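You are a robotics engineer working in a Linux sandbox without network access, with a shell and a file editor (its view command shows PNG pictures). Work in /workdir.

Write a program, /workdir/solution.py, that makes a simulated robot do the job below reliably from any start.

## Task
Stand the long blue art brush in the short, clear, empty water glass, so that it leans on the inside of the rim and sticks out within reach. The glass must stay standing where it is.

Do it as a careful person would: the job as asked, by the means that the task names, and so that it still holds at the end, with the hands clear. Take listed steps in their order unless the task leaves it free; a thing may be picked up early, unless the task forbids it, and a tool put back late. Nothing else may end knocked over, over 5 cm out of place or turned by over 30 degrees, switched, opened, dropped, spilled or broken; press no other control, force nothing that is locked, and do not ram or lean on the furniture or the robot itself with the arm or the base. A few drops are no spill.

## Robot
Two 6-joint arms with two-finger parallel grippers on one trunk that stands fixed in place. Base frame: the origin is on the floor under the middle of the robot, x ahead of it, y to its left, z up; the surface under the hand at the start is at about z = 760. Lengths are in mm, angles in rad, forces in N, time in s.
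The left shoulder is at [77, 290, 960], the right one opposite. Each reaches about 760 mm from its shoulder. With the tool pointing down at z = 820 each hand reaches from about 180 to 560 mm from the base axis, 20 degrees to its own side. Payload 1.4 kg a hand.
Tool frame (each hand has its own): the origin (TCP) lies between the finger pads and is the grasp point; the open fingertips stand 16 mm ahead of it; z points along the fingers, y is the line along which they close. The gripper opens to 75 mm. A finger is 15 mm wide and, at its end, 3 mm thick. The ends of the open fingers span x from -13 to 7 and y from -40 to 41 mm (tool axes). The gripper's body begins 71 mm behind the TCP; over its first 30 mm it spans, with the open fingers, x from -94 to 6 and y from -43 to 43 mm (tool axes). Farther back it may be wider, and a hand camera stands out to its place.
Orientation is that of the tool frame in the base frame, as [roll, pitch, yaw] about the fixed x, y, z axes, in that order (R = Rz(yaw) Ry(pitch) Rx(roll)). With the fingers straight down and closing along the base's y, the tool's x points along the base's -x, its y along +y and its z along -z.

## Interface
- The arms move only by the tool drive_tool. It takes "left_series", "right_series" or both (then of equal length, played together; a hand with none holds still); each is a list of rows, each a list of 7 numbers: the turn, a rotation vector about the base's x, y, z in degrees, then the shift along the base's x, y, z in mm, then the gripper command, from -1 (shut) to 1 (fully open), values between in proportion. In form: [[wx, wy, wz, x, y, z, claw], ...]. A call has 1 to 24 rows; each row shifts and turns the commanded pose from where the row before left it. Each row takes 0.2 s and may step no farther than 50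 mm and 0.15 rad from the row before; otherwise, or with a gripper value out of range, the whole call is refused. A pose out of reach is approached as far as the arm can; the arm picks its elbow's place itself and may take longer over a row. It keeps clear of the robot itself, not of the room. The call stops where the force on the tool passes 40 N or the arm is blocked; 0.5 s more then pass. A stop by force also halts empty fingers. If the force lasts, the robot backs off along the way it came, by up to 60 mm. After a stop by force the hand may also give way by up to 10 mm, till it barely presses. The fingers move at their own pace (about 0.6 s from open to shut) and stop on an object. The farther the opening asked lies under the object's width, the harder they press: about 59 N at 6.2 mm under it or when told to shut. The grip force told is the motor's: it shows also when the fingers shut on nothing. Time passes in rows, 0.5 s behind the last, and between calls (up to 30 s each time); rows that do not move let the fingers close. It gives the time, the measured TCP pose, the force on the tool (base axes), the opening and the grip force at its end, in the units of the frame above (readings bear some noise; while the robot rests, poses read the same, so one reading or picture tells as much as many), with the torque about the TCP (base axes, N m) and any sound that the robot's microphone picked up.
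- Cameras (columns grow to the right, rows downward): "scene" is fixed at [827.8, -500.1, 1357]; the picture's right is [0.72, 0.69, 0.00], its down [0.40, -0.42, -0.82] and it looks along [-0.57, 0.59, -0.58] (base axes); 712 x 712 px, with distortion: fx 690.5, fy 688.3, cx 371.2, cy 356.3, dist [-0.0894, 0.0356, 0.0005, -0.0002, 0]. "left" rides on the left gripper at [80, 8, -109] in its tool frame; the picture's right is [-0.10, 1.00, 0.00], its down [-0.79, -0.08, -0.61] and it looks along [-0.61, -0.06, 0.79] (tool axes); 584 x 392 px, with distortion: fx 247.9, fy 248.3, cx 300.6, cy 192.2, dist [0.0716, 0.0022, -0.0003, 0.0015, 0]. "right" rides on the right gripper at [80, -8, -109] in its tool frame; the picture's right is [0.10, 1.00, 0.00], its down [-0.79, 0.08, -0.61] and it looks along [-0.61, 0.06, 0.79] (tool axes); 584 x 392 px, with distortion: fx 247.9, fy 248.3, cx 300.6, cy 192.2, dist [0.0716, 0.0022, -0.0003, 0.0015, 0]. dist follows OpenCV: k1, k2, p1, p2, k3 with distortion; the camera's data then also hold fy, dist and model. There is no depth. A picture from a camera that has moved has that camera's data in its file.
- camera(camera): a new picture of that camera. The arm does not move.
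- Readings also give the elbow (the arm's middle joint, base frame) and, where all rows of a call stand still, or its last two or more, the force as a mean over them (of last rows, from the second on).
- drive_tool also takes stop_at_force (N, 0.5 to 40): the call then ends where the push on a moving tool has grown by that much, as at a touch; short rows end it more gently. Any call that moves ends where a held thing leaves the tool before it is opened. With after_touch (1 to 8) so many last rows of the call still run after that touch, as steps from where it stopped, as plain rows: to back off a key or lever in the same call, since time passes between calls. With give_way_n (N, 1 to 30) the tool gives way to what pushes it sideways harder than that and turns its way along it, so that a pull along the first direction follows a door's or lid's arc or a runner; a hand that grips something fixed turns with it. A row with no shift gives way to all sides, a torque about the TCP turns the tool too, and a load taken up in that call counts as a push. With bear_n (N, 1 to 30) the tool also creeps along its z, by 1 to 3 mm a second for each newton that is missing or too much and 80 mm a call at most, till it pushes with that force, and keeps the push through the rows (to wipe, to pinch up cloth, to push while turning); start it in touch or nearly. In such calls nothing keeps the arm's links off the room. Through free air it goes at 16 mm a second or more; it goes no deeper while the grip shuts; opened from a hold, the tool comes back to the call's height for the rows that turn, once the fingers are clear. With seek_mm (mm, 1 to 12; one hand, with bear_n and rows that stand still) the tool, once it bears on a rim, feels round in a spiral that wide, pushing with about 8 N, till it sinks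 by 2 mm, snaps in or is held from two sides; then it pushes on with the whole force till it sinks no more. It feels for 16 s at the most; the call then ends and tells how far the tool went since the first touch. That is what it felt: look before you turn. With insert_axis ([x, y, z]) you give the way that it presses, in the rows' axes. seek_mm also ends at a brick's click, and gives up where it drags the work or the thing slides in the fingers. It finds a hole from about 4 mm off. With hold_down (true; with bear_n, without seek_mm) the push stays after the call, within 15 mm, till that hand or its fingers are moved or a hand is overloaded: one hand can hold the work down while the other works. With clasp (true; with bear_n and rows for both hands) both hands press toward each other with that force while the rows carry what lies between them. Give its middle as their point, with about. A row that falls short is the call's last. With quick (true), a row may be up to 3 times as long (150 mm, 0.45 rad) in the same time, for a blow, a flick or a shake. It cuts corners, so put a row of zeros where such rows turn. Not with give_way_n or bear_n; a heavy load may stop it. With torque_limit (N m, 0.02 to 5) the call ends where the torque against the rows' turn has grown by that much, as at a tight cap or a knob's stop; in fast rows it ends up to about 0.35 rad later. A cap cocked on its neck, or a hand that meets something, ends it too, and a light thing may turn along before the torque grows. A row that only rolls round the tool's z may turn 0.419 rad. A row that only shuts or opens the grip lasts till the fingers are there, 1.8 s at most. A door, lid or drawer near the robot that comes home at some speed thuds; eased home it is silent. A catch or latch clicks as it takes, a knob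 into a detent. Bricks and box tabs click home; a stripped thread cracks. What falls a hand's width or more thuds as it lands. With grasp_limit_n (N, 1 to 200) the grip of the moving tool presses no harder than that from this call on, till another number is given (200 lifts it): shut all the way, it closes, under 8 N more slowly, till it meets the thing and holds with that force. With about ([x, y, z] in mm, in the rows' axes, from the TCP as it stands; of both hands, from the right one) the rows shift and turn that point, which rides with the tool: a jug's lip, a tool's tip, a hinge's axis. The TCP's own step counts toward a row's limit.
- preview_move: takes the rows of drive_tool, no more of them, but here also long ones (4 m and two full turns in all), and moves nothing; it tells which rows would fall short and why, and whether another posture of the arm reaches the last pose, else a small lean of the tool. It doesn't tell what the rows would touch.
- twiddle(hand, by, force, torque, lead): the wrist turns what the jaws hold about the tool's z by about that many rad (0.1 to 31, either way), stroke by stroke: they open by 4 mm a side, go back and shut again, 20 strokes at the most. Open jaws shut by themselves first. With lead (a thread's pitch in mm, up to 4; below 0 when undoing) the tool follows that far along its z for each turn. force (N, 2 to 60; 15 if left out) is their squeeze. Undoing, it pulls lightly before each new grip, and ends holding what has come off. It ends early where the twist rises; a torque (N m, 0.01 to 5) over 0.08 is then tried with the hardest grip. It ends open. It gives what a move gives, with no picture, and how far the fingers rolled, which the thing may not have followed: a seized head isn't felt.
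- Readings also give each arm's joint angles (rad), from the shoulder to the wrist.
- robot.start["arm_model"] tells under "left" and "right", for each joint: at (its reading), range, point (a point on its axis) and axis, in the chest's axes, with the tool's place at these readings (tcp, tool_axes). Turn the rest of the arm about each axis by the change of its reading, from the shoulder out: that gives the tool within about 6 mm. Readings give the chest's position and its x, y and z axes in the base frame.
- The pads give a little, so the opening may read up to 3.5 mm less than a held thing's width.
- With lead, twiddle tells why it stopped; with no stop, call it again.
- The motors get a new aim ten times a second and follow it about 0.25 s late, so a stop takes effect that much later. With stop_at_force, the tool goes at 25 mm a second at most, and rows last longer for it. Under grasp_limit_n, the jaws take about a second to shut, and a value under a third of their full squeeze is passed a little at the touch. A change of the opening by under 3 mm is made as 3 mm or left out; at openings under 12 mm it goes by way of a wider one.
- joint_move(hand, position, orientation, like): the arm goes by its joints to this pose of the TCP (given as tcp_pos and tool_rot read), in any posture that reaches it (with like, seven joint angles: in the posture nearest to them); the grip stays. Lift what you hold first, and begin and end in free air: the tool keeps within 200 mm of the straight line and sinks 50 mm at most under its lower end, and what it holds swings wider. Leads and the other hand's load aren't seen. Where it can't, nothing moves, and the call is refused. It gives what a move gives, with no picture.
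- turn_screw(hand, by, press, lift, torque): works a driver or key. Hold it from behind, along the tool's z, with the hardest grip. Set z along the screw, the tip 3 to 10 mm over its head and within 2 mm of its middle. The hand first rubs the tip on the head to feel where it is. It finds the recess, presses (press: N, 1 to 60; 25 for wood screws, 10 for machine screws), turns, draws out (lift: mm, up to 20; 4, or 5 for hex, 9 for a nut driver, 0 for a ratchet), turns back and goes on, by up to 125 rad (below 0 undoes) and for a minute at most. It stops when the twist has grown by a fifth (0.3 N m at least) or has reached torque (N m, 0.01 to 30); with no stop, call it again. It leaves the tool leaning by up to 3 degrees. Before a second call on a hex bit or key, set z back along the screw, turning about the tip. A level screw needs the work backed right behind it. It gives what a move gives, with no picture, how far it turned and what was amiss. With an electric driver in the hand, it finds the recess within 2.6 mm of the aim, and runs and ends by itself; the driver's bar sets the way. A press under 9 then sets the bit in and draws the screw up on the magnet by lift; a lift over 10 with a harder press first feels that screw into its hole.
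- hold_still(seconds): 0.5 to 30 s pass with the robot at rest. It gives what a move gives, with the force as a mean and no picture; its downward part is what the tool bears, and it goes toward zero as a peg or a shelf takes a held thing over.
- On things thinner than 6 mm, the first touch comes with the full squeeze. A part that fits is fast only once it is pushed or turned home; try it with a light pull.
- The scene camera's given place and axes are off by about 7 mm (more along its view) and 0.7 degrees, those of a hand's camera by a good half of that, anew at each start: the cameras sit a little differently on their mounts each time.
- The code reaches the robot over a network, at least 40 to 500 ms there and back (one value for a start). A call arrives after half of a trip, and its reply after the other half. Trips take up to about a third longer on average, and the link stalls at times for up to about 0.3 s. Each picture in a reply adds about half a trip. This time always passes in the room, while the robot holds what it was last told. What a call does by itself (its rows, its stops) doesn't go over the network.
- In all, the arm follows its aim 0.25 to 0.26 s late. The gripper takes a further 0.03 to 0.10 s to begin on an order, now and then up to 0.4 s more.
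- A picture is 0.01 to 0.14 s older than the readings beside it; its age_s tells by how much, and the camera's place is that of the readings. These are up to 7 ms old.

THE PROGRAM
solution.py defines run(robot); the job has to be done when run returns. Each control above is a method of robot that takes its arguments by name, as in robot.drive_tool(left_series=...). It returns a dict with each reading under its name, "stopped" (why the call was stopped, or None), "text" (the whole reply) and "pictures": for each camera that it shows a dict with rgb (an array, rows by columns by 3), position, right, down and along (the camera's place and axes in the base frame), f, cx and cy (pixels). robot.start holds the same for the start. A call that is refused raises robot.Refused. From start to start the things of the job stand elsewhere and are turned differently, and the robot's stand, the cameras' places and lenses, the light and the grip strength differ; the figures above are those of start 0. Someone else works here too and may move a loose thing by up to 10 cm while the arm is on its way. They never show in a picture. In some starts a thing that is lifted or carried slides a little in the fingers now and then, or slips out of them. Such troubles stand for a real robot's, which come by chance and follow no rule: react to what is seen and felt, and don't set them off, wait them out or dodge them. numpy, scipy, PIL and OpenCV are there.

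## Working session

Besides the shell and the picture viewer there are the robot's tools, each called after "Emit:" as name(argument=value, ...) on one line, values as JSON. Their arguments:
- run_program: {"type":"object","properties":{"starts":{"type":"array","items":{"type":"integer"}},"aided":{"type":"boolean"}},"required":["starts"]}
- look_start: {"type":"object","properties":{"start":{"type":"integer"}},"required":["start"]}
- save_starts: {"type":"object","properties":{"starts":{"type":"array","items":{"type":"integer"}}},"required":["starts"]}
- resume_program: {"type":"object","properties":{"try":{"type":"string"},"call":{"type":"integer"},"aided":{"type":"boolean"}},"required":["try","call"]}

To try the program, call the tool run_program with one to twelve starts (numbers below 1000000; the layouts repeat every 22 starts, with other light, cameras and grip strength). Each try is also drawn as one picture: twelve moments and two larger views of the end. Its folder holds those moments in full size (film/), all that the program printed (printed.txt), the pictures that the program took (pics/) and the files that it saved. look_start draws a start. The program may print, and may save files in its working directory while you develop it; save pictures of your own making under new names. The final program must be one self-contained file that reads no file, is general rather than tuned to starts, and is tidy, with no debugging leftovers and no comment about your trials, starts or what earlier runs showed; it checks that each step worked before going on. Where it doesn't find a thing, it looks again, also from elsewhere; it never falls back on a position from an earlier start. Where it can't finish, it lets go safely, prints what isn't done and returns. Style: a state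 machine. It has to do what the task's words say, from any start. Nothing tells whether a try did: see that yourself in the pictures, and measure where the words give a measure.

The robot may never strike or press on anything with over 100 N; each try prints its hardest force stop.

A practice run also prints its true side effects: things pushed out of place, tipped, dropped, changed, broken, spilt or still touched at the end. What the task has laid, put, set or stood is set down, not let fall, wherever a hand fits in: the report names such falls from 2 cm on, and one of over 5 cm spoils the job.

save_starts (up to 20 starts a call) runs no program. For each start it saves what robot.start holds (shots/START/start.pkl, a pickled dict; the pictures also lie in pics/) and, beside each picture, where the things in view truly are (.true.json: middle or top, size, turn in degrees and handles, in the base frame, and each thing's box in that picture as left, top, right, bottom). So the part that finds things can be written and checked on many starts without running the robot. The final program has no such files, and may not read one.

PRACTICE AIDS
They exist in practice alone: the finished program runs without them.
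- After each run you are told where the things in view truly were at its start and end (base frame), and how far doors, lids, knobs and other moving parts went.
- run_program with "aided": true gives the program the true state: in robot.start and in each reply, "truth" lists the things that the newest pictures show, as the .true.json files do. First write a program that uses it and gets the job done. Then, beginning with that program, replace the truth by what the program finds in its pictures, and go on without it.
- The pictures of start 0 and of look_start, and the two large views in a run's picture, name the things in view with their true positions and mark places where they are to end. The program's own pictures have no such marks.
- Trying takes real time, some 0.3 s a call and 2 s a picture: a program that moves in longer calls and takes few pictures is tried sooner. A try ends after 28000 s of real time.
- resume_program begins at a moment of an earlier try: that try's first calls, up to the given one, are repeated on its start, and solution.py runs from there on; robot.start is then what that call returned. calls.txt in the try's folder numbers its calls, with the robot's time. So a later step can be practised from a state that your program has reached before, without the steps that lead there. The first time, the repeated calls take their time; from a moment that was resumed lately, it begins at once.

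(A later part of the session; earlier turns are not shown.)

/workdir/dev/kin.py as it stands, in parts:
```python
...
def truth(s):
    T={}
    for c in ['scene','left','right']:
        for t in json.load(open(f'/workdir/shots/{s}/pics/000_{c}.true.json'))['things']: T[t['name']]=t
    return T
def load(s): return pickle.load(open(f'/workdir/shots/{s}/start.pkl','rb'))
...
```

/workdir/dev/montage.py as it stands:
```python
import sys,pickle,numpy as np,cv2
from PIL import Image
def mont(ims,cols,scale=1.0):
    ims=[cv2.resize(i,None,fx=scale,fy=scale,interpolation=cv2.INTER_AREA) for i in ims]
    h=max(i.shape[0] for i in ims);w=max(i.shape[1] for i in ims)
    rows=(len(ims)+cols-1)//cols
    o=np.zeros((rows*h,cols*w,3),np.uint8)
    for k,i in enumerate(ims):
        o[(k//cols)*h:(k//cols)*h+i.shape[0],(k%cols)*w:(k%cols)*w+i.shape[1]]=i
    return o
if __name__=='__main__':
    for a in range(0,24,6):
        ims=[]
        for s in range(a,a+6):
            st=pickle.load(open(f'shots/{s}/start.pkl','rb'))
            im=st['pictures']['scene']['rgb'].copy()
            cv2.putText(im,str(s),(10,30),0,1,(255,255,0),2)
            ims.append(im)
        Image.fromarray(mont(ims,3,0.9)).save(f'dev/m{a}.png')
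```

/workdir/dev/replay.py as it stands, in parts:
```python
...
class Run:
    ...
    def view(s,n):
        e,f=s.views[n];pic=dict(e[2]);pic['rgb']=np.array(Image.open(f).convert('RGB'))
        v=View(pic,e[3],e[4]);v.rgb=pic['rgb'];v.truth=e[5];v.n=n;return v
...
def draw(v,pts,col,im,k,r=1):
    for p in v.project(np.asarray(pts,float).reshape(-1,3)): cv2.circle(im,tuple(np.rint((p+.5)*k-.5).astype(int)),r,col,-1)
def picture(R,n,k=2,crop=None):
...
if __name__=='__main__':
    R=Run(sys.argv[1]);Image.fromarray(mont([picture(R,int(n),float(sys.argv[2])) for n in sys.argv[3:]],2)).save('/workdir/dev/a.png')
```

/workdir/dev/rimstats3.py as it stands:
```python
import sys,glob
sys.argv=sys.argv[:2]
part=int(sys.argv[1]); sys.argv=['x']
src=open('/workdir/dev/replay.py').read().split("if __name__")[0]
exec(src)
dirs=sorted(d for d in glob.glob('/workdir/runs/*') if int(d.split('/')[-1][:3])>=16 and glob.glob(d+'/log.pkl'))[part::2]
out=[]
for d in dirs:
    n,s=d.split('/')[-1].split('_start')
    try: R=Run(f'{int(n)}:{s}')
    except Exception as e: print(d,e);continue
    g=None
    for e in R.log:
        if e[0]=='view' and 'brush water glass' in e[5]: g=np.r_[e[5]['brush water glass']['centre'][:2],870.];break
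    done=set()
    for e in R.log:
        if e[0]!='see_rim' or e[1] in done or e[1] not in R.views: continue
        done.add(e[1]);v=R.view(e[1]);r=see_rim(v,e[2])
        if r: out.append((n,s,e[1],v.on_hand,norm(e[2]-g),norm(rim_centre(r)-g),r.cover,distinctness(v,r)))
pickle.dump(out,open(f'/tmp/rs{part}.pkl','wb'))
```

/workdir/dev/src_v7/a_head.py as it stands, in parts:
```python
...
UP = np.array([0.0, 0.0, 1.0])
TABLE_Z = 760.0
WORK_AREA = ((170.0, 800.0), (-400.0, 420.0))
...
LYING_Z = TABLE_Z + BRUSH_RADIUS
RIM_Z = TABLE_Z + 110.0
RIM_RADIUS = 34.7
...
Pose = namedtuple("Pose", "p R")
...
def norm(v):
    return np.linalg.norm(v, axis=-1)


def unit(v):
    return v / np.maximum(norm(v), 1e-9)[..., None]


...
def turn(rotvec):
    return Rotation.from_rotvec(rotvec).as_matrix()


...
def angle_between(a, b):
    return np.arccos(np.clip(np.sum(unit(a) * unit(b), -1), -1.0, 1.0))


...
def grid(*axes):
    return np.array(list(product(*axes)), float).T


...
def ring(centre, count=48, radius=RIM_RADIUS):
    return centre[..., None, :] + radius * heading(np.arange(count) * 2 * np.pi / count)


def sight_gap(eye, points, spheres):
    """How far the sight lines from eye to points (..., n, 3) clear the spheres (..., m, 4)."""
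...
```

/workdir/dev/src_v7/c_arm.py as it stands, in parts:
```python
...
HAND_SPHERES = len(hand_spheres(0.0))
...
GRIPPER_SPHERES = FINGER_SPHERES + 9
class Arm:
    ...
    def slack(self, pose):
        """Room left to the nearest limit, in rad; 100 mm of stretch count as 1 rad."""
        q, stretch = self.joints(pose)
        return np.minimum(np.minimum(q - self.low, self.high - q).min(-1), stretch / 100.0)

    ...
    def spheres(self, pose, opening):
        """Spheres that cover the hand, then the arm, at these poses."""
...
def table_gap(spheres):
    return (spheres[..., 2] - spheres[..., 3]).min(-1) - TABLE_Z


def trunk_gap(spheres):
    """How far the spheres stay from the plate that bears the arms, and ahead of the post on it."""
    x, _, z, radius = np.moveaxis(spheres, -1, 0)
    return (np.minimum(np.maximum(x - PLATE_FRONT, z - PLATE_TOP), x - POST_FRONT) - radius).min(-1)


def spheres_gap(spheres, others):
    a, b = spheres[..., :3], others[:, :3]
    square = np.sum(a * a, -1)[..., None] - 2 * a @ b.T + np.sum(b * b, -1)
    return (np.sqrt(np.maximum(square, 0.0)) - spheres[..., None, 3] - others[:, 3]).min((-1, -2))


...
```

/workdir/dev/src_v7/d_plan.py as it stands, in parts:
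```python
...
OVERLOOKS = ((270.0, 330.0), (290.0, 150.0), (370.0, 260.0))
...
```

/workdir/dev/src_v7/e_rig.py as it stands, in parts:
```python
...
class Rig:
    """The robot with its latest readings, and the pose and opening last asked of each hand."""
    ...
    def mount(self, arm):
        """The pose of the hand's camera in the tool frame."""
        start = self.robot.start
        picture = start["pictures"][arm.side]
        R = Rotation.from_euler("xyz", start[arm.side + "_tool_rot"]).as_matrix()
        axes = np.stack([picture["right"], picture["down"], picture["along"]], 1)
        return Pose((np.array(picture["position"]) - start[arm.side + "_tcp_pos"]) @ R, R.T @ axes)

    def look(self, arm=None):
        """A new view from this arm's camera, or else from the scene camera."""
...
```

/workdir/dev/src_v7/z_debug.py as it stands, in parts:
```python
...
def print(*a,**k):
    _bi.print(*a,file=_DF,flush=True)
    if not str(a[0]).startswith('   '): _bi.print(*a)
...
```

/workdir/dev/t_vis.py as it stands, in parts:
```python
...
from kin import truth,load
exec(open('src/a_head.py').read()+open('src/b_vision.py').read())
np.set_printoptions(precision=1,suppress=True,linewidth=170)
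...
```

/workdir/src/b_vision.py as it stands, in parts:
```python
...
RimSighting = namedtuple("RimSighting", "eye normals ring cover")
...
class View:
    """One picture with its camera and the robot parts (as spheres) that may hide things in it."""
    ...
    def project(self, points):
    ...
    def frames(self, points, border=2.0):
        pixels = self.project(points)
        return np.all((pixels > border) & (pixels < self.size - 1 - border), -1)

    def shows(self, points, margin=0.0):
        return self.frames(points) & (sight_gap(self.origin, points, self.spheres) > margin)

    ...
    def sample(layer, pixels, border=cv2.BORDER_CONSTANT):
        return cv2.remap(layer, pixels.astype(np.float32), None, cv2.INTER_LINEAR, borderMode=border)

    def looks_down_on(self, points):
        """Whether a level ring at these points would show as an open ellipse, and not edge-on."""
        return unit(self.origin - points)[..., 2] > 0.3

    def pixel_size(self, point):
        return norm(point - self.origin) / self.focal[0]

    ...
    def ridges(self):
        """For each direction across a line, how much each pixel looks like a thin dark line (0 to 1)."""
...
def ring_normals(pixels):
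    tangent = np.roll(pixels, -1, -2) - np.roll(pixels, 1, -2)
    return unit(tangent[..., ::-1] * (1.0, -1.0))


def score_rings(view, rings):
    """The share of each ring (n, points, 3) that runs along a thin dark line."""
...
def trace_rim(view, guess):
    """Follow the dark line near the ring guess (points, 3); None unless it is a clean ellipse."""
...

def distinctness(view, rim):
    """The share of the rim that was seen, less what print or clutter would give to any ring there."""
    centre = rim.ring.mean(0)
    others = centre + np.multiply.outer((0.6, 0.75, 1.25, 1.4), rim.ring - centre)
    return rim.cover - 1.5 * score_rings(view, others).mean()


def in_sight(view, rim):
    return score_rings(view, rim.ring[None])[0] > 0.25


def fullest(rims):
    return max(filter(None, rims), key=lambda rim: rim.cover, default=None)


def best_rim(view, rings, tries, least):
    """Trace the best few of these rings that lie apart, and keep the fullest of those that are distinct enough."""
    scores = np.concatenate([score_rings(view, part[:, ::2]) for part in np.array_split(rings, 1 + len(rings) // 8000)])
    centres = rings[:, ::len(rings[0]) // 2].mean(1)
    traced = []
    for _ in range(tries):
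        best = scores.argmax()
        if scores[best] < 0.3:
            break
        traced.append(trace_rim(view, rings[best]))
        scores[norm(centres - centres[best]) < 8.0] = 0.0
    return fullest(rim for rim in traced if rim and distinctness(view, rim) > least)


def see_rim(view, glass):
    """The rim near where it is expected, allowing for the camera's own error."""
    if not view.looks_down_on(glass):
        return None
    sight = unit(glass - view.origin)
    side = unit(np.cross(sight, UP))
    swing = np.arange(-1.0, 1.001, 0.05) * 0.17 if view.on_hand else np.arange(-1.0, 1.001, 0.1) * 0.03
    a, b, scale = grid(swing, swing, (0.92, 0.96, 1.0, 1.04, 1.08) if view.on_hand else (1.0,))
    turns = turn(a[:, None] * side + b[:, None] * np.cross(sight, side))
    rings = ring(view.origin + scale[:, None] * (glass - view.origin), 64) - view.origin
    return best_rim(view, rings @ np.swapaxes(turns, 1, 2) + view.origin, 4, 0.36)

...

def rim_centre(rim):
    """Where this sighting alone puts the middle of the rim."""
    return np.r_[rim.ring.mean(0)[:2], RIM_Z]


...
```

Emit:
save_starts(starts=[58,59,60,61,62,63,64,65,66,67,68,69,70,71,72,73,74,75,76,77])

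```text
shots/58: start.pkl, pics/000_scene.true.json, pics/000_right.true.json, pics/000_left.true.json
shots/59: start.pkl, pics/000_scene.true.json, pics/000_right.true.json, pics/000_left.true.json
shots/60: start.pkl, pics/000_scene.true.json, pics/000_right.true.json, pics/000_left.true.json
shots/61: start.pkl, pics/000_scene.true.json, pics/000_right.true.json, pics/000_left.true.json
shots/62: start.pkl, pics/000_scene.true.json, pics/000_right.true.json, pics/000_left.true.json
shots/63: start.pkl, pics/000_scene.true.json, pics/000_right.true.json, pics/000_left.true.json
shots/64: start.pkl, pics/000_scene.true.json, pics/000_right.true.json, pics/000_left.true.json
shots/65: start.pkl, pics/000_scene.true.json, pics/000_right.true.json, pics/000_left.true.json
shots/66: start.pkl, pics/000_scene.true.json, pics/000_right.true.json, pics/000_left.true.json
shots/67: start.pkl, pics/000_scene.true.json, pics/000_right.true.json, pics/000_left.true.json
shots/68: start.pkl, pics/000_scene.true.json, pics/000_right.true.json, pics/000_left.true.json
shots/69: start.pkl, pics/000_scene.true.json, pics/000_right.true.json, pics/000_left.true.json
shots/70: start.pkl, pics/000_scene.true.json, pics/000_right.true.json, pics/000_left.true.json
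shots/71: start.pkl, pics/000_scene.true.json, pics/000_right.true.json, pics/000_left.true.json
shots/72: start.pkl, pics/000_scene.true.json, pics/000_right.true.json, pics/000_left.true.json
shots/73: start.pkl, pics/000_scene.true.json, pics/000_right.true.json, pics/000_left.true.json
shots/74: start.pkl, pics/000_scene.true.json, pics/000_right.true.json, pics/000_left.true.json
shots/75: start.pkl, pics/000_scene.true.json, pics/000_right.true.json, pics/000_left.true.json
shots/76: start.pkl, pics/000_scene.true.json, pics/000_right.true.json, pics/000_left.true.json
shots/77: start.pkl, pics/000_scene.true.json, pics/000_right.true.json, pics/000_left.true.json
```

Emit:
save_starts(starts=[78,79,80,81,82,83,84,85,86,87,88,89,90,91,92,93,94,95,96,97])

```text
shots/78: start.pkl, pics/000_scene.true.json, pics/000_right.true.json, pics/000_left.true.json
shots/79: start.pkl, pics/000_scene.true.json, pics/000_right.true.json, pics/000_left.true.json
shots/80: start.pkl, pics/000_scene.true.json, pics/000_right.true.json, pics/000_left.true.json
shots/81: start.pkl, pics/000_scene.true.json, pics/000_right.true.json, pics/000_left.true.json
shots/82: start.pkl, pics/000_scene.true.json, pics/000_right.true.json, pics/000_left.true.json
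shots/83: start.pkl, pics/000_scene.true.json, pics/000_right.true.json, pics/000_left.true.json
shots/84: start.pkl, pics/000_scene.true.json, pics/000_right.true.json, pics/000_left.true.json
shots/85: start.pkl, pics/000_scene.true.json, pics/000_right.true.json, pics/000_left.true.json
shots/86: start.pkl, pics/000_scene.true.json, pics/000_right.true.json, pics/000_left.true.json
shots/87: start.pkl, pics/000_scene.true.json, pics/000_right.true.json, pics/000_left.true.json
shots/88: start.pkl, pics/000_scene.true.json, pics/000_right.true.json, pics/000_left.true.json
shots/89: start.pkl, pics/000_scene.true.json, pics/000_right.true.json, pics/000_left.true.json
shots/90: start.pkl, pics/000_scene.true.json, pics/000_right.true.json, pics/000_left.true.json
shots/91: start.pkl, pics/000_scene.true.json, pics/000_right.true.json, pics/000_left.true.json
shots/92: start.pkl, pics/000_scene.true.json, pics/000_right.true.json, pics/000_left.true.json
shots/93: start.pkl, pics/000_scene.true.json, pics/000_right.true.json, pics/000_left.true.json
shots/94: start.pkl, pics/000_scene.true.json, pics/000_right.true.json, pics/000_left.true.json
shots/95: start.pkl, pics/000_scene.true.json, pics/000_right.true.json, pics/000_left.true.json
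shots/96: start.pkl, pics/000_scene.true.json, pics/000_right.true.json, pics/000_left.true.json
shots/97: start.pkl, pics/000_scene.true.json, pics/000_right.true.json, pics/000_left.true.json
```

```bash
cd /workdir; cat > dev/cands.py <<'EOF'
import sys,glob,json,pickle,os
part=int(sys.argv[1]); sys.argv=['x']
exec(open('/workdir/dev/replay.py').read().split("if __name__")[0])
from kin import load,truth
class Stub:
    def __init__(s,st): s.start=st
    def camera(s,camera): return {'pictures':s.start['pictures']}
def views():
    for s in sorted(map(int,os.listdir('/workdir/shots')))[part::2]:
        st=load(s);rig=Rig(Stub(st));g=np.r_[truth(s)['brush water glass']['centre'][:2],870.]
        for a in (None,*rig.arms):
            v=rig.look(a);v.rgb=np.asarray(st['pictures'][a.side if a else 'scene']['rgb']);yield (s,a.side if a else 'scene'),v,g
    if part==0:
        for r in ('26:3','26:11','25:301'):
            R=Run(r);g=np.r_[truth(int(r[3:])%22)['brush water glass']['centre'][:2],870.]
            for n in list(R.views)[::2]: yield (r,n),R.view(n),g
def cands(view,tries=20):
    levels, farthest = ((-30.0, -15.0, 0.0, 15.0, 30.0), 560.0) if view.on_hand else ((0.0,), np.inf)
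    centres = grid(np.arange(*WORK_AREA[0], 3.0), np.arange(*WORK_AREA[1], 3.0), RIM_Z + np.array(levels)).T
    centres = centres[view.frames(centres, 10.0) & view.looks_down_on(centres)]
    centres = centres[norm(centres - view.origin) < farthest]
    if not len(centres): return
    rings=ring(centres,64).astype(np.float32)
    scores = np.concatenate([score_rings(view, part[:, ::2]) for part in np.array_split(rings, 1 + len(rings) // 8000)])
    for _ in range(tries):
        b=scores.argmax()
        if scores[b]<0.3: break
        r=trace_rim(view,rings[b])
        if r: yield rings[b].astype(float),float(scores[b]),r
        scores[norm(centres-centres[b])<8.0]=0
out=[]
for key,v,g in views():
    cs=[(ring_,sc,tuple(r)) for ring_,sc,r in cands(v)]
    pic=dict(position=v.origin,right=v.axes[:,0],down=v.axes[:,1],along=v.axes[:,2],f=v.focal[0],fy=v.focal[1],cx=v.middle[0],cy=v.middle[1],dist=v.dist,rgb=v.rgb)
    out.append((key,pic,v.spheres,v.pivot if v.on_hand else None,g,cs))
pickle.dump(out,open(f'/tmp/cands{part}.pkl','wb'))
EOF
time (python3 dev/cands.py 0 & python3 dev/cands.py 1; wait); ls -la /tmp/cands*
```

```text
-rw-r--r-- 1 agent agent 219006218 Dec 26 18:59 /tmp/cands0.pkl
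-rw-r--r-- 1 agent agent 148328561 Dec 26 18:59 /tmp/cands1.pkl
real	3m31.203s
user	5m53.410s
sys	0m26.832s
```

```bash
cd /workdir; cat > dev/feats.py <<'EOF'
import sys,pickle
part=int(sys.argv[1]); sys.argv=['x']
exec(open('/workdir/dev/replay.py').read().split("if __name__")[0])
D=pickle.load(open(f'/tmp/cands{part}.pkl','rb'))
def wall(view,centre):
    side=unit(np.cross(centre-view.origin,UP)); best=[]
    h=np.linspace(15,100,18)
    for sg in(-1,1):
        a,b=grid(np.arange(-2.5,2.6,1.),np.arange(-12,8.1,1.))
        rad=35.5+a[:,None]+(b[:,None])*h/110
        P=centre+sg*rad[...,None]*side-h[:,None]*UP
        px=view.project(P); d=unit(px[:,-1]-px[:,0]); ac=d[:,::-1]*(1,-1)
        layer=np.rint(np.arctan2(ac[:,1],ac[:,0])*8/np.pi).astype(int)%8
        inside=np.all((px>=0)&(px<=view.size-1),-1); c,r=np.moveaxis(np.rint(px*inside[...,None]).astype(int),-1,0)
        best.append((view.ridges[layer[:,None],r,c]*inside).mean(1).max())
    return best
rows=[]
for key,pic,sph,wr,g,cs in D:
    v=View(pic,sph,wr)
    tone=np.log(cv2.GaussianBlur(np.asarray(pic['rgb'],np.float32),(0,0),0.6)+14)
    for k,(guess,sc,r) in enumerate(cs):
        r=RimSighting(*r); c=r.ring.mean(0)
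        n=r.normals; nxy=norm(n[:,:2]); ps=v.pixel_size(c)
        A=np.c_[n/ps]; b=(-(n@(c-v.origin))-RIM_RADIUS*nxy)/ps
        T=-RIM_RADIUS*n[:,2:]*n[:,:2]/nxy[:,None]/ps
        sg=0.05 if v.on_hand else 0.009
        A2=np.r_[np.c_[A,T],np.c_[np.zeros((2,3)),np.eye(2)*0.5/sg]]; b2=np.r_[b,0,0]
        x=np.linalg.lstsq(A2,b2,rcond=None)[0]; res=(A2@x-b2)[:-2]
        cen=c+x[:3]
        px=v.project(r.ring); ac=ring_normals(px)
        fl=[v.sample(tone,(px+s*3*ac)[None],cv2.BORDER_REPLICATE)[0] for s in(-1,1)]
        dd=fl[0]-fl[1]; chroma=np.ptp(dd,axis=1); lum=np.abs(dd.mean(1))
        # direction error to the true rim, as seen from the camera
        ang=angle_between(c-v.origin,g-v.origin)
        true=ang<(0.17 if v.on_hand else 0.035)
        rows.append(dict(key=key,k=k,hand=v.on_hand,true=true,ang=ang,err=norm((cen-g)[:2]),err0=norm((c-g)[:2]),dz=cen[2]-RIM_Z,sc=sc,cover=r.cover,d=distinctness(v,r),
            shown=v.shows(r.ring).mean(),rms=np.sqrt(np.mean(res**2)),inl=np.sum(np.abs(res)<0.6)/64,tilt=norm(x[3:]),chroma=np.mean(chroma>0.2),lum=np.median(lum),wall=wall(v,c),c=c,px=v.project(c)))
pickle.dump(rows,open(f'/tmp/feats{part}.pkl','wb'))
EOF
time (python3 dev/feats.py 0 & python3 dev/feats.py 1; wait); cat > /tmp/an.py <<'EOF'
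import pickle,numpy as np
np.set_printoptions(precision=2,suppress=True,linewidth=200)
R=pickle.load(open('/tmp/feats0.pkl','rb'))+pickle.load(open('/tmp/feats1.pkl','rb'))
for r in R: r['wmin']=min(r['wall']);r['wmean']=np.mean(r['wall'])
F=['cover','d','shown','rms','inl','tilt','dz','chroma','lum','wmin','wmean','err','err0']
for hand in(False,True):
    keys={r['key'] for r in R if r['hand']==hand}
    T=[max((r for r in R if r['key']==k and r['true']),key=lambda r:r['cover'],default=None) for k in keys]; T=[t for t in T if t]
    N=[r for r in R if r['hand']==hand and not r['true'] and r['d']>0.3]
    print('HAND' if hand else 'SCENE',len(T),len(N))
    for f in F: print('  %-7s'%f,'T',np.percentile([t[f] for t in T],[0,2,10,50,90,98,100]),' F',np.percentile([t[f] for t in N],[0,2,10,50,90,98,100]))
    for r in sorted(N,key=lambda r:-r['d'])[:14]: print('   F',r['key'],np.array([r[f] for f in F]),r['px'].round())
EOF
python3 /tmp/an.py
```

```text
SCENE 131 41
  cover   T [0.41 0.48 0.53 0.92 1.   1.   1.  ]  F [0.41 0.41 0.41 0.45 0.52 0.56 0.56]
  d       T [0.18 0.45 0.49 0.91 1.   1.   1.  ]  F [0.3  0.3  0.31 0.34 0.44 0.5  0.53]
  shown   T [0.56 0.78 1.   1.   1.   1.   1.  ]  F [0.   0.   0.09 1.   1.   1.   1.  ]
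  rms     T [0.14 0.16 0.17 0.21 0.33 0.45 0.58]  F [0.27 0.29 0.33 0.64 1.06 1.44 1.51]
  inl     T [0.3  0.4  0.5  0.92 1.   1.   1.  ]  F [0.08 0.13 0.17 0.31 0.42 0.46 0.48]
  tilt    T [0.   0.   0.   0.01 0.02 0.03 0.04]  F [0.   0.   0.01 0.03 0.07 0.08 0.09]
  dz      T [-105.75  -15.7    -4.02    4.97   22.62   25.82   62.24]  F [-367.59 -134.16  -51.13    4.07   73.7   112.95  150.75]
  chroma  T [0.   0.   0.   0.   0.06 0.11 0.31]  F [0.   0.   0.   0.2  0.47 0.48 0.48]
  lum     T [0.02 0.03 0.03 0.05 0.22 0.26 0.47]  F [0.05 0.06 0.09 0.23 0.42 0.53 0.88]
  wmin    T [0.01 0.1  0.28 0.81 0.94 1.   1.  ]  F [0.   0.   0.   0.01 0.2  0.24 0.31]
  wmean   T [0.22 0.39 0.57 0.88 0.97 1.   1.  ]  F [0.   0.   0.   0.08 0.24 0.27 0.34]
  err     T [  0.58   0.66   2.47  10.66  23.89  46.9  109.36]  F [ 26.78  46.56 173.43 267.82 467.13 659.3  669.86]
  err0    T [ 0.74  1.75  3.66 10.96 19.36 25.9  37.33]  F [124.32 133.89 212.27 308.84 400.26 587.28 593.64]
   F (311, 'scene') [  0.55   0.53   0.38   0.65   0.34   0.02  73.7    0.03   0.21   0.03   0.11  51.51 212.27] [363. 325.]
   F ('25:301', 18) [  0.56   0.49   1.     0.64   0.33   0.03  42.82   0.45   0.22   0.01   0.11 254.93 308.84] [555. 204.]
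   F ('25:301', 32) [  0.52   0.45   1.     0.63   0.34   0.03  41.49   0.45   0.23   0.01   0.11 256.98 308.87] [555. 204.]
   F (311, 'scene') [  0.53   0.45   0.47   0.96   0.19   0.05  90.39   0.     0.21   0.02   0.04  26.78 215.32] [356. 324.]
   F ('25:301', 35) [  0.5    0.44   1.     0.67   0.31   0.03  42.25   0.45   0.23   0.03   0.12 255.98 308.84] [555. 204.]
   F ('25:301', 29) [  0.5    0.43   1.     0.69   0.31   0.03  41.97   0.45   0.22   0.01   0.11 256.24 308.85] [555. 204.]
   F (48, 'scene') [  0.47   0.42   0.     1.42   0.25   0.05 -29.45   0.     0.07   0.     0.02 656.66 593.64] [363. 125.]
   F ('25:301', 26) [  0.48   0.41   1.     0.72   0.23   0.03  39.97   0.45   0.23   0.01   0.11 258.87 308.87] [555. 204.]
   F ('25:301', 18) [  0.5    0.41   1.     0.44   0.41   0.02  10.53   0.44   0.21   0.15   0.19 296.76 311.42] [551. 202.]
   F ('25:301', 32) [  0.44   0.39   1.     0.62   0.27   0.04  29.64   0.31   0.23   0.22   0.25  93.41 124.32] [468. 248.]
   F ('26:11', 51) [  0.5    0.38   1.     0.31   0.48   0.01   5.56   0.12   0.44   0.     0.03 251.17 249.3 ] [ 99. 416.]
   F (311, 'scene') [  0.56   0.38   0.08   0.95   0.2    0.06  -0.32   0.     0.42   0.01   0.03 391.06 399.16] [497. 288.]
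   F (8, 'scene') [  0.41   0.37   1.     0.33   0.38   0.01 -26.46   0.14   0.09   0.15   0.16 223.29 214.42] [148. 389.]
   F (58, 'scene') [  0.42   0.36   0.     0.27   0.41   0.   150.75   0.     0.05   0.     0.01 186.95 400.26] [202. 226.]
HAND 159 162
  cover   T [0.41 0.42 0.47 0.67 0.95 0.98 1.  ]  F [0.41 0.41 0.41 0.44 0.51 0.54 0.59]
  d       T [0.31 0.37 0.42 0.65 0.94 0.98 1.  ]  F [0.3  0.3  0.32 0.36 0.43 0.46 0.46]
  shown   T [0.45 0.51 0.66 1.   1.   1.   1.  ]  F [0.   0.   0.   0.84 1.   1.   1.  ]
  rms     T [0.09 0.11 0.12 0.18 0.24 0.34 0.36]  F [0.14 0.19 0.22 0.3  0.53 0.65 1.32]
  inl     T [0.38 0.41 0.47 0.66 0.95 0.98 1.  ]  F [0.28 0.31 0.34 0.41 0.48 0.52 0.56]
  tilt    T [0.   0.01 0.02 0.04 0.08 0.13 0.22]  F [0.02 0.04 0.06 0.13 0.21 0.28 0.32]
  dz      T [-42.69 -25.13  -7.78   3.52  16.01  23.58  28.77]  F [-87.83 -43.47 -18.34  30.59  75.53  85.21 111.76]
  chroma  T [0.   0.   0.   0.   0.11 0.23 0.55]  F [0.   0.   0.   0.   0.34 0.56 0.7 ]
  lum     T [0.03 0.03 0.04 0.06 0.16 0.3  0.41]  F [0.07 0.09 0.11 0.25 0.42 0.76 0.82]
  wmin    T [0.   0.   0.04 0.31 0.6  0.76 0.94]  F [0.   0.   0.   0.   0.04 0.1  0.18]
  wmean   T [0.03 0.16 0.27 0.5  0.75 0.87 0.97]  F [0.   0.   0.   0.03 0.1  0.16 0.23]
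  err     T [ 0.11  1.64  3.48  8.76 17.24 31.27 68.05]  F [ 64.26  89.65 126.55 247.56 399.21 475.22 524.58]
  err0    T [  1.23   2.36   4.45  13.89  34.36  49.   124.77]  F [ 98.27 119.3  163.99 275.59 463.14 559.2  594.47]
   F (48, 'left') [  0.52   0.46   0.     0.25   0.5    0.16  85.29   0.     0.32   0.     0.02 299.04 373.13] [428. 338.]
   F (73, 'left') [  0.56   0.46   0.81   0.27   0.55   0.09  68.4    0.03   0.09   0.     0.06 166.39 260.46] [132. 328.]
   F (48, 'left') [  0.53   0.46   0.     0.25   0.52   0.14  73.16   0.     0.33   0.     0.   309.77 398.33] [428. 337.]
   F (51, 'left') [  0.55   0.46   1.     0.41   0.48   0.11  58.98   0.     0.08   0.04   0.07 192.71 285.57] [ 82. 326.]
   F (77, 'right') [  0.48   0.45   1.     0.44   0.41   0.26 -38.21   0.05   0.19   0.     0.06 172.56 165.96] [333. 275.]
   F (73, 'left') [  0.59   0.45   0.72   0.29   0.56   0.13  84.92   0.     0.11   0.     0.04 130.32 266.58] [138. 330.]
   F (97, 'left') [  0.45   0.44   1.     0.56   0.31   0.32 111.76   0.06   0.14   0.     0.   181.73 159.75] [293. 260.]
   F (95, 'right') [  0.53   0.44   1.     0.59   0.36   0.28   7.99   0.     0.35   0.     0.03 148.43 214.18] [332. 274.]
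   F (28, 'left') [  0.45   0.44   0.69   0.23   0.44   0.15  75.79   0.     0.09   0.02   0.06 475.8  589.61] [481. 317.]
   F (39, 'left') [  0.55   0.44   0.     0.41   0.48   0.11  73.06   0.     0.43   0.     0.01 363.51 466.54] [418. 345.]
   F (71, 'left') [  0.48   0.44   0.69   0.21   0.48   0.09  59.39   0.     0.11   0.     0.03 356.6  352.52] [118. 353.]
   F (97, 'right') [  0.52   0.44   0.     0.26   0.5    0.13  51.59   0.     0.27   0.     0.   258.16 371.06] [178. 329.]
   F (48, 'left') [  0.52   0.43   0.     0.25   0.5    0.16  78.54   0.     0.28   0.03   0.04 305.81 406.42] [434. 337.]
   F (44, 'right') [  0.5    0.43   0.81   0.29   0.48   0.16   1.11   0.     0.26   0.     0.   249.99 307.84] [343. 285.]
real	1m11.986s
user	2m2.920s
sys	0m3.740s
```

```bash
cd /workdir; cat > /tmp/an2.py <<'EOF'
import pickle,numpy as np
np.set_printoptions(precision=2,suppress=True,linewidth=200)
R=pickle.load(open('/tmp/feats0.pkl','rb'))+pickle.load(open('/tmp/feats1.pkl','rb'))
for r in R: r['s']=r['d']+np.mean(r['wall'])
for hand in(False,True):
    keys={r['key'] for r in R if r['hand']==hand}
    T=[max((r for r in R if r['key']==k and r['true']),key=lambda r:r['s'],default=None) for k in keys]; T=[t for t in T if t]
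    N=[r for r in R if r['hand']==hand and not r['true']]
    print('HAND' if hand else 'SCENE',len(T),len(N))
    print(' T low',[(t['key'],round(t['s'],2),t['k']) for t in sorted(T,key=lambda r:r['s'])[:12]])
    print(' F top',[(t['key'],round(t['s'],2)) for t in sorted(N,key=lambda r:-r['s'])[:8]])
    print(' rank',np.bincount([t['k'] for t in T]),'err0',np.percentile([t['err0'] for t in T if t['s']>.75],[50,90,98,100]))
    print(' first true rank',np.bincount([min(r['k'] for r in R if r['key']==t['key'] and r['true'] and r['s']>0.75) for t in T if t['s']>.75]))
starts=sorted({r['key'][0] for r in R if isinstance(r['key'][0],int)})
for s in starts:
    b=[max([r['s'] for r in R if r['key']==(s,c) and r['true']],default=0) for c in('scene','left','right')]
    if b[0]<0.9: print(s,s%22,np.array(b))
EOF
python3 /tmp/an2.py
```

```text
SCENE 131 205
 T low [((66, 'scene'), np.float64(0.4), 2), (('26:11', 98), np.float64(0.76), 0), (('25:301', 18), np.float64(0.84), 9), (('25:301', 29), np.float64(0.86), 6), (('26:11', 12), np.float64(0.89), 0), ((2, 'scene'), np.float64(0.94), 0), ((58, 'scene'), np.float64(0.99), 0), (('26:11', 114), np.float64(1.08), 0), ((311, 'scene'), np.float64(1.08), 0), (('26:11', 48), np.float64(1.1), 1), (('26:11', 110), np.float64(1.11), 1), (('26:11', 54), np.float64(1.12), 1)]
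 F top [((30, 'scene'), np.float64(1.06)), ((91, 'scene'), np.float64(0.9)), ((91, 'scene'), np.float64(0.9)), ((30, 'scene'), np.float64(0.87)), ((62, 'scene'), np.float64(0.83)), ((9, 'scene'), np.float64(0.8)), ((62, 'scene'), np.float64(0.75)), ((93, 'scene'), np.float64(0.74))]
 rank [120   5   2   1   0   1   1   0   0   1] err0 [10.86 19.36 26.   37.33]
 first true rank [121   4   1   1   0   1   1   0   0   1]
HAND 159 308
 T low [((3, 'left'), np.float64(0.34), 2), ((28, 'left'), np.float64(0.52), 2), ((55, 'left'), np.float64(0.57), 0), ((24, 'left'), np.float64(0.58), 0), ((36, 'right'), np.float64(0.67), 1), ((26, 'right'), np.float64(0.7), 0), ((70, 'right'), np.float64(0.7), 0), ((56, 'left'), np.float64(0.71), 0), ((46, 'left'), np.float64(0.74), 1), ((19, 'left'), np.float64(0.75), 5), ((53, 'right'), np.float64(0.77), 1), ((2, 'left'), np.float64(0.78), 0)]
 F top [(('25:301', 4), np.float64(0.91)), ((57, 'left'), np.float64(0.57)), ((63, 'left'), np.float64(0.56)), (('26:11', 123), np.float64(0.55)), (('26:3', 7), np.float64(0.54)), ((97, 'right'), np.float64(0.53)), ((51, 'left'), np.float64(0.53)), ((53, 'right'), np.float64(0.52))]
 rank [57 35 27 13 11  6  2  5  2  0  1] err0 [16.66 36.17 48.44 59.07]
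 first true rank [142   5   1   1]
66 0 [0.4  0.   1.97]
```

```bash
cd /workdir; cat > /tmp/an3.py <<'EOF'
import sys,pickle
sys.argv=['x']
exec(open('/workdir/dev/replay.py').read().split("if __name__")[0])
np.set_printoptions(precision=2,suppress=True,linewidth=200)
R=pickle.load(open('/tmp/feats0.pkl','rb'))+pickle.load(open('/tmp/feats1.pkl','rb'))
D={d[0]:d for p in(0,1) for d in pickle.load(open(f'/tmp/cands{p}.pkl','rb'))}
for w in (1.5,2.5,3,4):
  for r in R: r['s']=r['cover']-(r['cover']-r['d'])/1.5*w+np.mean(r['wall'])
  for hand in(False,True):
    keys={r['key'] for r in R if r['hand']==hand}
    T=[max((r for r in R if r['key']==k and r['true']),key=lambda r:r['s'],default=None) for k in keys]; T=[t for t in T if t]
    N=[r for r in R if r['hand']==hand and not r['true']]
    print(w,hand,'T',np.sort([t['s'] for t in T])[:10],'F',-np.sort([-t['s'] for t in N])[:8])
ims=[]
for r in R: r['s']=r['d']+np.mean(r['wall'])
sel=sorted([r for r in R if not r['true']],key=lambda r:-r['s'])[:5]+[r for r in R if r['key']==(66,'scene') and r['true']][:1]
for r in sel:
    key,pic,sph,wr,g,cs=D[r['key']];v=View(pic,sph,wr);im=cv2.resize(np.asarray(pic['rgb']),None,fx=2,fy=2)
    draw(v,cs[r['k']][2][2],(255,0,0),im,2); im=cv2.getRectSubPix(im,(440,440),tuple(map(float,2*r['px'])))
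    cv2.putText(im,str(key),(3,18),0,.6,(255,0,255),2);ims.append(im);print(key,r['c'],g,r['cover'],r['d'],r['wall'])
Image.fromarray(mont(ims,3)).save('/workdir/dev/a.png')
EOF
python3 /tmp/an3.py
```

```text
1.5 False T [0.4  0.76 0.84 0.86 0.89 0.94 0.99 1.08 1.08 1.1 ] F [1.06 0.9  0.9  0.87 0.83 0.8  0.75 0.74]
1.5 True T [0.34 0.52 0.57 0.58 0.67 0.7  0.7  0.71 0.74 0.75] F [0.91 0.57 0.56 0.55 0.54 0.53 0.53 0.52]
2.5 False T [0.25 0.74 0.82 0.84 0.87 0.94 0.94 1.05 1.05 1.08] F [0.82 0.78 0.77 0.66 0.65 0.64 0.62 0.62]
2.5 True T [0.26 0.51 0.53 0.55 0.64 0.66 0.69 0.7  0.7  0.74] F [0.83 0.55 0.53 0.51 0.49 0.49 0.48 0.48]
3 False T [0.18 0.73 0.81 0.84 0.86 0.92 0.94 1.03 1.04 1.07] F [0.72 0.7  0.69 0.62 0.59 0.59 0.57 0.56]
3 True T [0.23 0.5  0.5  0.54 0.6  0.66 0.68 0.68 0.7  0.73] F [0.79 0.54 0.52 0.49 0.48 0.48 0.47 0.46]
4 False T [0.03 0.71 0.79 0.83 0.84 0.87 0.93 0.99 1.01 1.05] F [0.6  0.6  0.56 0.56 0.53 0.48 0.47 0.46]
4 True T [0.15 0.45 0.48 0.51 0.54 0.65 0.66 0.67 0.69 0.69] F [0.71 0.51 0.5  0.48 0.46 0.45 0.43 0.43]
(30, 'scene') [710.59 -19.24 869.87] [419. -47. 870.] 0.46875 0.09774655103683472 [np.float32(1.0), np.float32(0.9339356)]
('25:301', 4) [684.89 -30.28 839.67] [422. -37. 870.] 0.40625 0.2848909720778465 [np.float32(0.972833), np.float32(0.2850399)]
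(91, 'scene') [653.62 -93.35 869.18] [455.   6. 870.] 0.4375 0.23295581340789795 [np.float32(0.4159885), np.float32(0.9241781)]
(91, 'scene') [ 635.86 -100.86  869.89] [455.   6. 870.] 0.4375 0.25846314430236816 [np.float32(0.5677386), np.float32(0.7187952)]
(30, 'scene') [724.48  -7.14 870.19] [419. -47. 870.] 0.4375 0.10991829633712769 [np.float32(0.6094434), np.float32(0.91048026)]
(66, 'scene') [ 347.41 -195.48  869.7 ] [ 344. -185.  870.] 0.40625 0.18465059995651245 [np.float32(0.09469367), np.float32(0.33785623)]
```

View /workdir/dev/a.png

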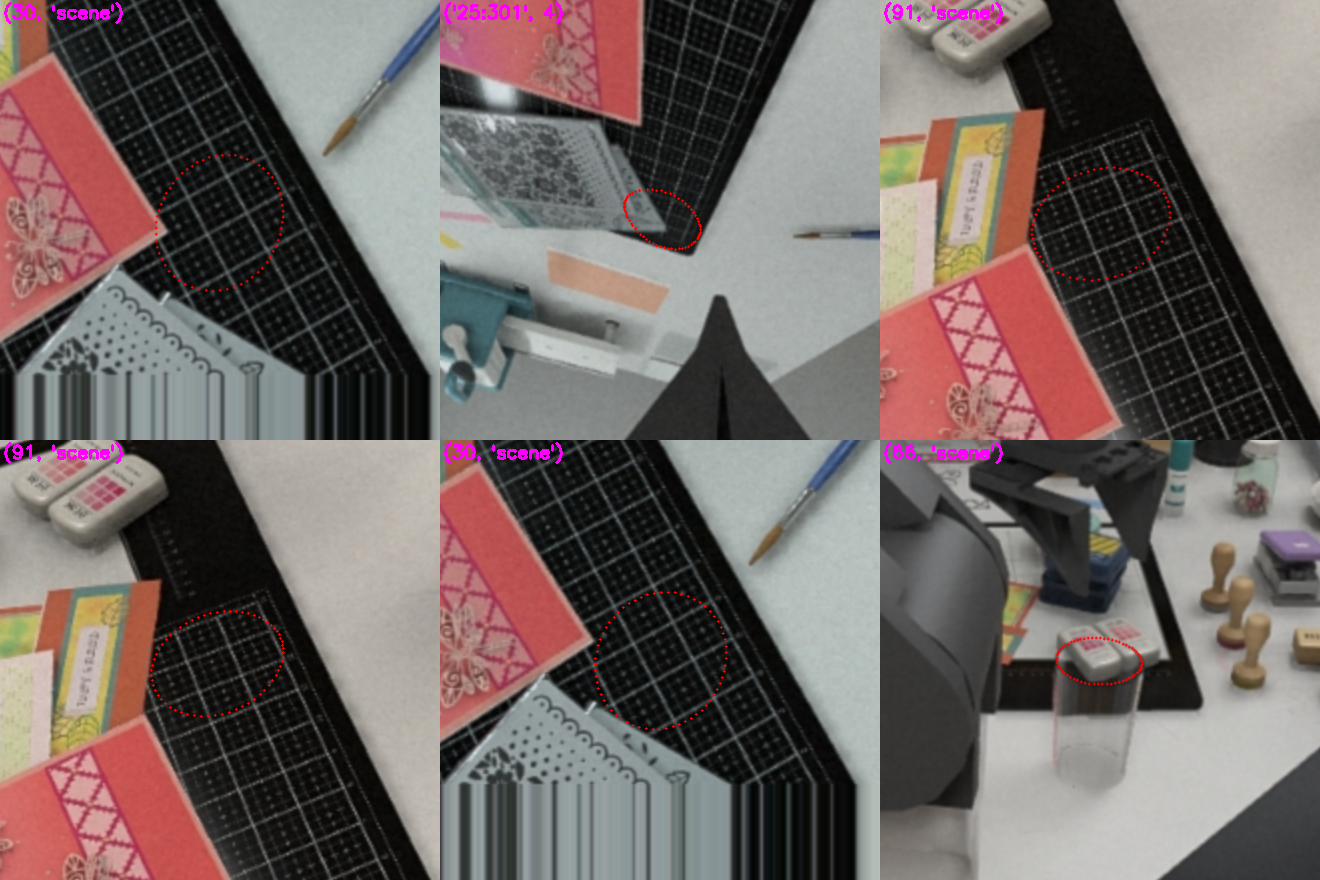

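```bash
cd /workdir; python3 - <<'EOF'
p='src/b_vision.py'; s=open(p).read()
s=s.replace('score_rings','score_lines').replace('ring_normals','line_normals')
s=s.replace('''def score_lines(view, rings):
    """The share of each ring (n, points, 3) that runs along a thin dark line."""
    pixels = view.project(rings)
''','''def score_lines(view, lines):
    """The share of each ring or straight line (n, points, 3) that runs along a thin dark line in the picture."""
    pixels = view.project(lines)
''')
old=s[s.index('def distinctness('):s.index('def rim_centre(')]
new='''def distinctness(view, rim):
    """How much shows of the rim and of the two walls below it (0 to 2), less what print or clutter would give there."""
    centre = rim.ring.mean(0)
    side = unit(np.cross(centre - view.origin, UP))
    depth = np.linspace(15.0, 100.0, 18)[:, None]
    top, slope = grid(np.arange(33.0, 38.1), np.arange(-0.11, 0.08, 0.01))[..., None, None]
    walls = [score_lines(view, centre + sign * (top + slope * depth) * side - depth * UP).max() for sign in (-1, 1)]
    clutter = score_lines(view, centre + np.multiply.outer((0.6, 0.75, 1.25, 1.4), rim.ring - centre))
    return rim.cover + np.mean(walls) - 3.0 * clutter.mean()


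def in_sight(view, rim):
    return score_lines(view, rim.ring[None])[0] > 0.25


def best_rim(view, rings, tries, least):
    """Trace the best few of these rings that lie apart, and keep the most distinct if it is distinct enough."""
    scores = np.concatenate([score_lines(view, part[:, ::2]) for part in np.array_split(rings, 1 + len(rings) // 8000)])
    centres = rings[:, ::len(rings[0]) // 2].mean(1)
    traced = []
    for _ in range(tries):
        best = scores.argmax()
        if scores[best] < 0.3:
            break
        traced.append(trace_rim(view, rings[best]))
        scores[norm(centres - centres[best]) < 8.0] = 0.0
    rim = max(filter(None, traced), key=lambda each: distinctness(view, each), default=None)
    return rim if rim and distinctness(view, rim) > least else None


def see_rim(view, glass):
    """The rim near where it is expected, allowing for the camera's own error."""
    if not view.looks_down_on(glass):
        return None
    sight = unit(glass - view.origin)
    side = unit(np.cross(sight, UP))
    swing = np.arange(-1.0, 1.001, 0.05) * 0.17 if view.on_hand else np.arange(-1.0, 1.001, 0.1) * 0.03
    a, b, scale = grid(swing, swing, (0.92, 0.96, 1.0, 1.04, 1.08) if view.on_hand else (1.0,))
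    turns = turn(a[:, None] * side + b[:, None] * np.cross(sight, side))
    rings = ring(view.origin + scale[:, None] * (glass - view.origin), 64) - view.origin
    return best_rim(view, rings @ np.swapaxes(turns, 1, 2) + view.origin, 4, 0.0)


def search_rim(view):
    """The rim anywhere in the work area; it has to be more distinct than where it is expected."""
    levels, farthest = ((-30.0, -15.0, 0.0, 15.0, 30.0), 560.0) if view.on_hand else ((0.0,), np.inf)
    centres = grid(np.arange(*WORK_AREA[0], 3.0), np.arange(*WORK_AREA[1], 3.0), RIM_Z + np.array(levels)).T
    centres = centres[view.frames(centres, 10.0) & view.looks_down_on(centres)]
    centres = centres[norm(centres - view.origin) < farthest]
    return best_rim(view, ring(centres, 64).astype(np.float32), 16, 0.85) if len(centres) else None


'''
s=s.replace(old,new)
open(p,'w').write(s)
EOF
sed -i 's/for d in glob.glob(.\/workdir\/runs\/\*.) if int(d.split(.\/.)\[-1\]\[:3\])>=16/&/' dev/rimstats3.py
time (python3 dev/rimstats3.py 0 & python3 dev/rimstats3.py 1; wait); python3 - <<'EOF'
import pickle,numpy as np
o=pickle.load(open('/tmp/rs0.pkl','rb'))+pickle.load(open('/tmp/rs1.pkl','rb'))
print(len(o))
for hand in (True,False):
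    t=[x for x in o if x[3]==hand and x[5]<60]; f=[x for x in o if x[3]==hand and x[5]>=60]
    print('hand' if hand else 'scene',len(t),np.percentile([x[7] for x in t],[0,1,2,5,10,50]).round(2))
    for x in sorted(t,key=lambda x:x[7])[:8]: print('  T',x[:3],np.round(x[4:],2))
    for x in f: print('  F',x[:3],np.round(x[4:],2))
EOF
```

```text
1070
hand 352 [0.43 0.52 0.89 1.11 1.25 1.63]
  T ('025', '2', 55) [0.91 4.7  0.58 0.43]
  T ('025', '2', 43) [ 0.67 21.34  0.58  0.45]
  T ('025', '2', 49) [ 0.89 37.58  0.61  0.46]
  T ('025', '2', 46) [ 0.75 21.19  0.62  0.47]
  T ('025', '2', 40) [ 0.73 37.73  0.66  0.56]
  T ('025', '2', 19) [ 2.08 23.79  0.64  0.64]
  T ('025', '2', 37) [ 6.85 15.    0.66  0.69]
  T ('021', '3', 188) [ 2.14 18.37  0.61  0.89]
  F ('026', '3', 7) [258.3  324.31   0.53   0.56]
  F ('026', '11', 8) [199.02 201.86   0.41   0.41]
  F ('026', '11', 32) [199.02 170.5    0.41   0.4 ]
  F ('026', '11', 43) [199.02 187.69   0.41   0.37]
  F ('026', '11', 53) [187.69 253.64   0.45   0.3 ]
scene 713 [0.47 0.72 0.93 1.16 1.45 1.71]
  T ('016', '10', 109) [8.53 5.98 0.44 0.47]
  T ('016', '10', 110) [8.19 6.16 0.5  0.48]
  T ('025', '2', 54) [0.91 2.98 0.53 0.63]
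  T ('025', '2', 50) [0.89 2.44 0.58 0.67]
  T ('016', '10', 50) [8.19 5.69 0.42 0.69]
  T ('016', '10', 46) [8.42 5.44 0.47 0.7 ]
  T ('025', '2', 47) [0.75 2.51 0.58 0.7 ]
  T ('026', '11', 98) [12.88  7.11  0.55  0.72]
real	5m58.761s
user	9m59.606s
sys	0m22.269s
```

```bash
cd /workdir; sed -i 's/+ view.origin, 4, 0.0)/+ view.origin, 4, 0.35)/' src/b_vision.py; cat > /tmp/ov.py <<'EOF'
import sys
sys.argv=['x']
exec(open('/workdir/dev/replay.py').read().split("if __name__")[0])
from kin import load,truth
np.set_printoptions(precision=2,suppress=True,linewidth=200)
class Stub:
    def __init__(s,st): s.start=st
st=load(0);rig=Rig(Stub(st))
def op(arm,x,y,z,pitch,tx=650.):
    p = np.array([x, arm.sign * y, TABLE_Z + z])
    behind = unit((p - (tx, 0.0, 0.0)) * (1, 1, 0))
    return Pose(p, np.stack([behind, np.cross(-UP, behind), -UP], 1)@turn((0,-pitch,0)))
G=grid(np.arange(300,600,20.),np.arange(-260,120,20.),[RIM_Z]).T
B=grid(np.arange(350,720,20.),np.arange(-100,280,20.),[LYING_Z]).T
def cover(arm,pose,opening):
    m=rig.mount(arm);P=dict(st['pictures'][arm.side]);A=pose.R@m.R
    P.update(position=pose.p+pose.R@m.p,right=A[:,0],down=A[:,1],along=A[:,2],rgb=np.zeros((392,584,3)))
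    v=View(P,arm.spheres(pose,opening)[:GRIPPER_SPHERES],pose.p)
    g=np.array([v.shows(np.r_[ring(c,6),ring(c-80*UP,2)]).all() and v.looks_down_on(c) and norm(c-v.origin)<560 for c in G])
    return g,v.shows(B)
eyes=[np.array(load(s)['pictures']['scene']['position']) for s in range(100) if s<98]
def scene_cover(poses):
    sph=np.concatenate([a.spheres(p,0.) for a,p in zip(rig.arms,poses)])
    return np.array([sight_gap(e,G,sph)>35 for e in eyes]),np.array([sight_gap(e,B,sph)>0 for e in eyes])
for name,opening,pitch,tx in(('old',34.,0,650.),('p25',0.,0.45,550.),('p35',0.,0.6,550.),('p45',0.,0.8,550.)):
    tg=np.zeros(len(G),bool);tb=np.zeros(len(B),bool);sg=0;sb=0
    for x,y in OVERLOOKS:
        poses=[op(a,x,y,250,pitch,tx) for a in rig.arms]
        for a,pose in zip(rig.arms,poses):
            g,b=cover(a,pose,opening);tg|=g;tb|=b
            sph=a.spheres(pose,opening)
            print(name,x,y,a.side,'slack %.2f trunk %.0f table %.0f'%(a.slack(pose),trunk_gap(sph[:HAND_SPHERES]),table_gap(sph)),'glass %.2f brush %.2f'%(g.mean(),b.mean()),'cum %.2f %.2f'%(tg.mean(),tb.mean()))
        g,b=scene_cover(poses);sg=sg|g;sb=sb|b
        print('    scene %.2f %.2f cum %.2f %.2f'%(g.mean(),b.mean(),sg.mean(),sb.mean()),'gap',round(spheres_gap(rig.arms[0].spheres(poses[0],0.),rig.arms[1].spheres(poses[1],0.))))
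EOF
python3 /tmp/ov.py
```

```text
old 270.0 330.0 left slack 0.09 trunk 94 table 156 glass 0.05 brush 0.49 cum 0.05 0.49
old 270.0 330.0 right slack 0.09 trunk 94 table 156 glass 0.08 brush 0.36 cum 0.13 0.62
    scene 0.95 0.99 cum 0.95 0.99 gap 465
old 290.0 150.0 left slack 0.08 trunk 94 table 156 glass 0.39 brush 0.74 cum 0.44 0.88
old 290.0 150.0 right slack 0.08 trunk 94 table 156 glass 0.39 brush 0.59 cum 0.58 0.93
    scene 0.95 0.99 cum 0.97 1.00 gap 115
old 370.0 260.0 left slack 0.05 trunk 147 table 156 glass 0.29 brush 0.73 cum 0.63 0.95
old 370.0 260.0 right slack 0.05 trunk 147 table 156 glass 0.38 brush 0.57 cum 0.67 0.97
    scene 0.88 0.98 cum 0.97 1.00 gap 323
p25 270.0 330.0 left slack 0.23 trunk 94 table 156 glass 0.17 brush 0.87 cum 0.17 0.87
p25 270.0 330.0 right slack 0.23 trunk 94 table 156 glass 0.48 brush 0.66 cum 0.51 0.97
    scene 0.97 0.99 cum 0.97 0.99 gap 475
p25 290.0 150.0 left slack 0.54 trunk 94 table 156 glass 0.65 brush 0.91 cum 0.79 1.00
p25 290.0 150.0 right slack 0.54 trunk 94 table 156 glass 0.64 brush 0.89 cum 0.85 1.00
    scene 0.96 1.00 cum 0.98 1.00 gap 164
p25 370.0 260.0 left slack 0.39 trunk 143 table 156 glass 0.39 brush 0.93 cum 0.86 1.00
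p25 370.0 260.0 right slack 0.39 trunk 143 table 156 glass 0.65 brush 0.81 cum 0.86 1.00
    scene 0.93 0.98 cum 0.98 1.00 gap 383
p35 270.0 330.0 left slack 0.25 trunk 95 table 156 glass 0.23 brush 0.99 cum 0.23 0.99
p35 270.0 330.0 right slack 0.25 trunk 95 table 156 glass 0.62 brush 0.86 cum 0.68 1.00
    scene 0.97 0.99 cum 0.97 0.99 gap 452
p35 290.0 150.0 left slack 0.70 trunk 95 table 156 glass 0.75 brush 0.91 cum 0.92 1.00
p35 290.0 150.0 right slack 0.70 trunk 95 table 156 glass 0.66 brush 0.99 cum 0.95 1.00
    scene 0.97 1.00 cum 0.98 1.00 gap 181
p35 370.0 260.0 left slack 0.49 trunk 137 table 156 glass 0.51 brush 0.91 cum 0.95 1.00
p35 370.0 260.0 right slack 0.49 trunk 137 table 156 glass 0.69 brush 0.95 cum 0.95 1.00
    scene 0.93 0.99 cum 0.98 1.00 gap 410
p45 270.0 330.0 left slack 0.24 trunk 96 table 156 glass 0.26 brush 0.97 cum 0.26 0.97
p45 270.0 330.0 right slack 0.24 trunk 96 table 156 glass 0.63 brush 1.00 cum 0.80 1.00
    scene 0.98 0.99 cum 0.98 0.99 gap 426
p45 290.0 150.0 left slack 0.79 trunk 91 table 156 glass 0.65 brush 0.76 cum 0.97 1.00
p45 290.0 150.0 right slack 0.79 trunk 91 table 156 glass 0.54 brush 0.95 cum 0.98 1.00
    scene 0.97 1.00 cum 0.98 1.00 gap 203
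p45 370.0 260.0 left slack 0.63 trunk 108 table 156 glass 0.53 brush 0.74 cum 0.98 1.00
p45 370.0 260.0 right slack 0.63 trunk 108 table 156 glass 0.62 brush 0.99 cum 0.98 1.00
    scene 0.95 0.99 cum 0.98 1.00 gap 442
```

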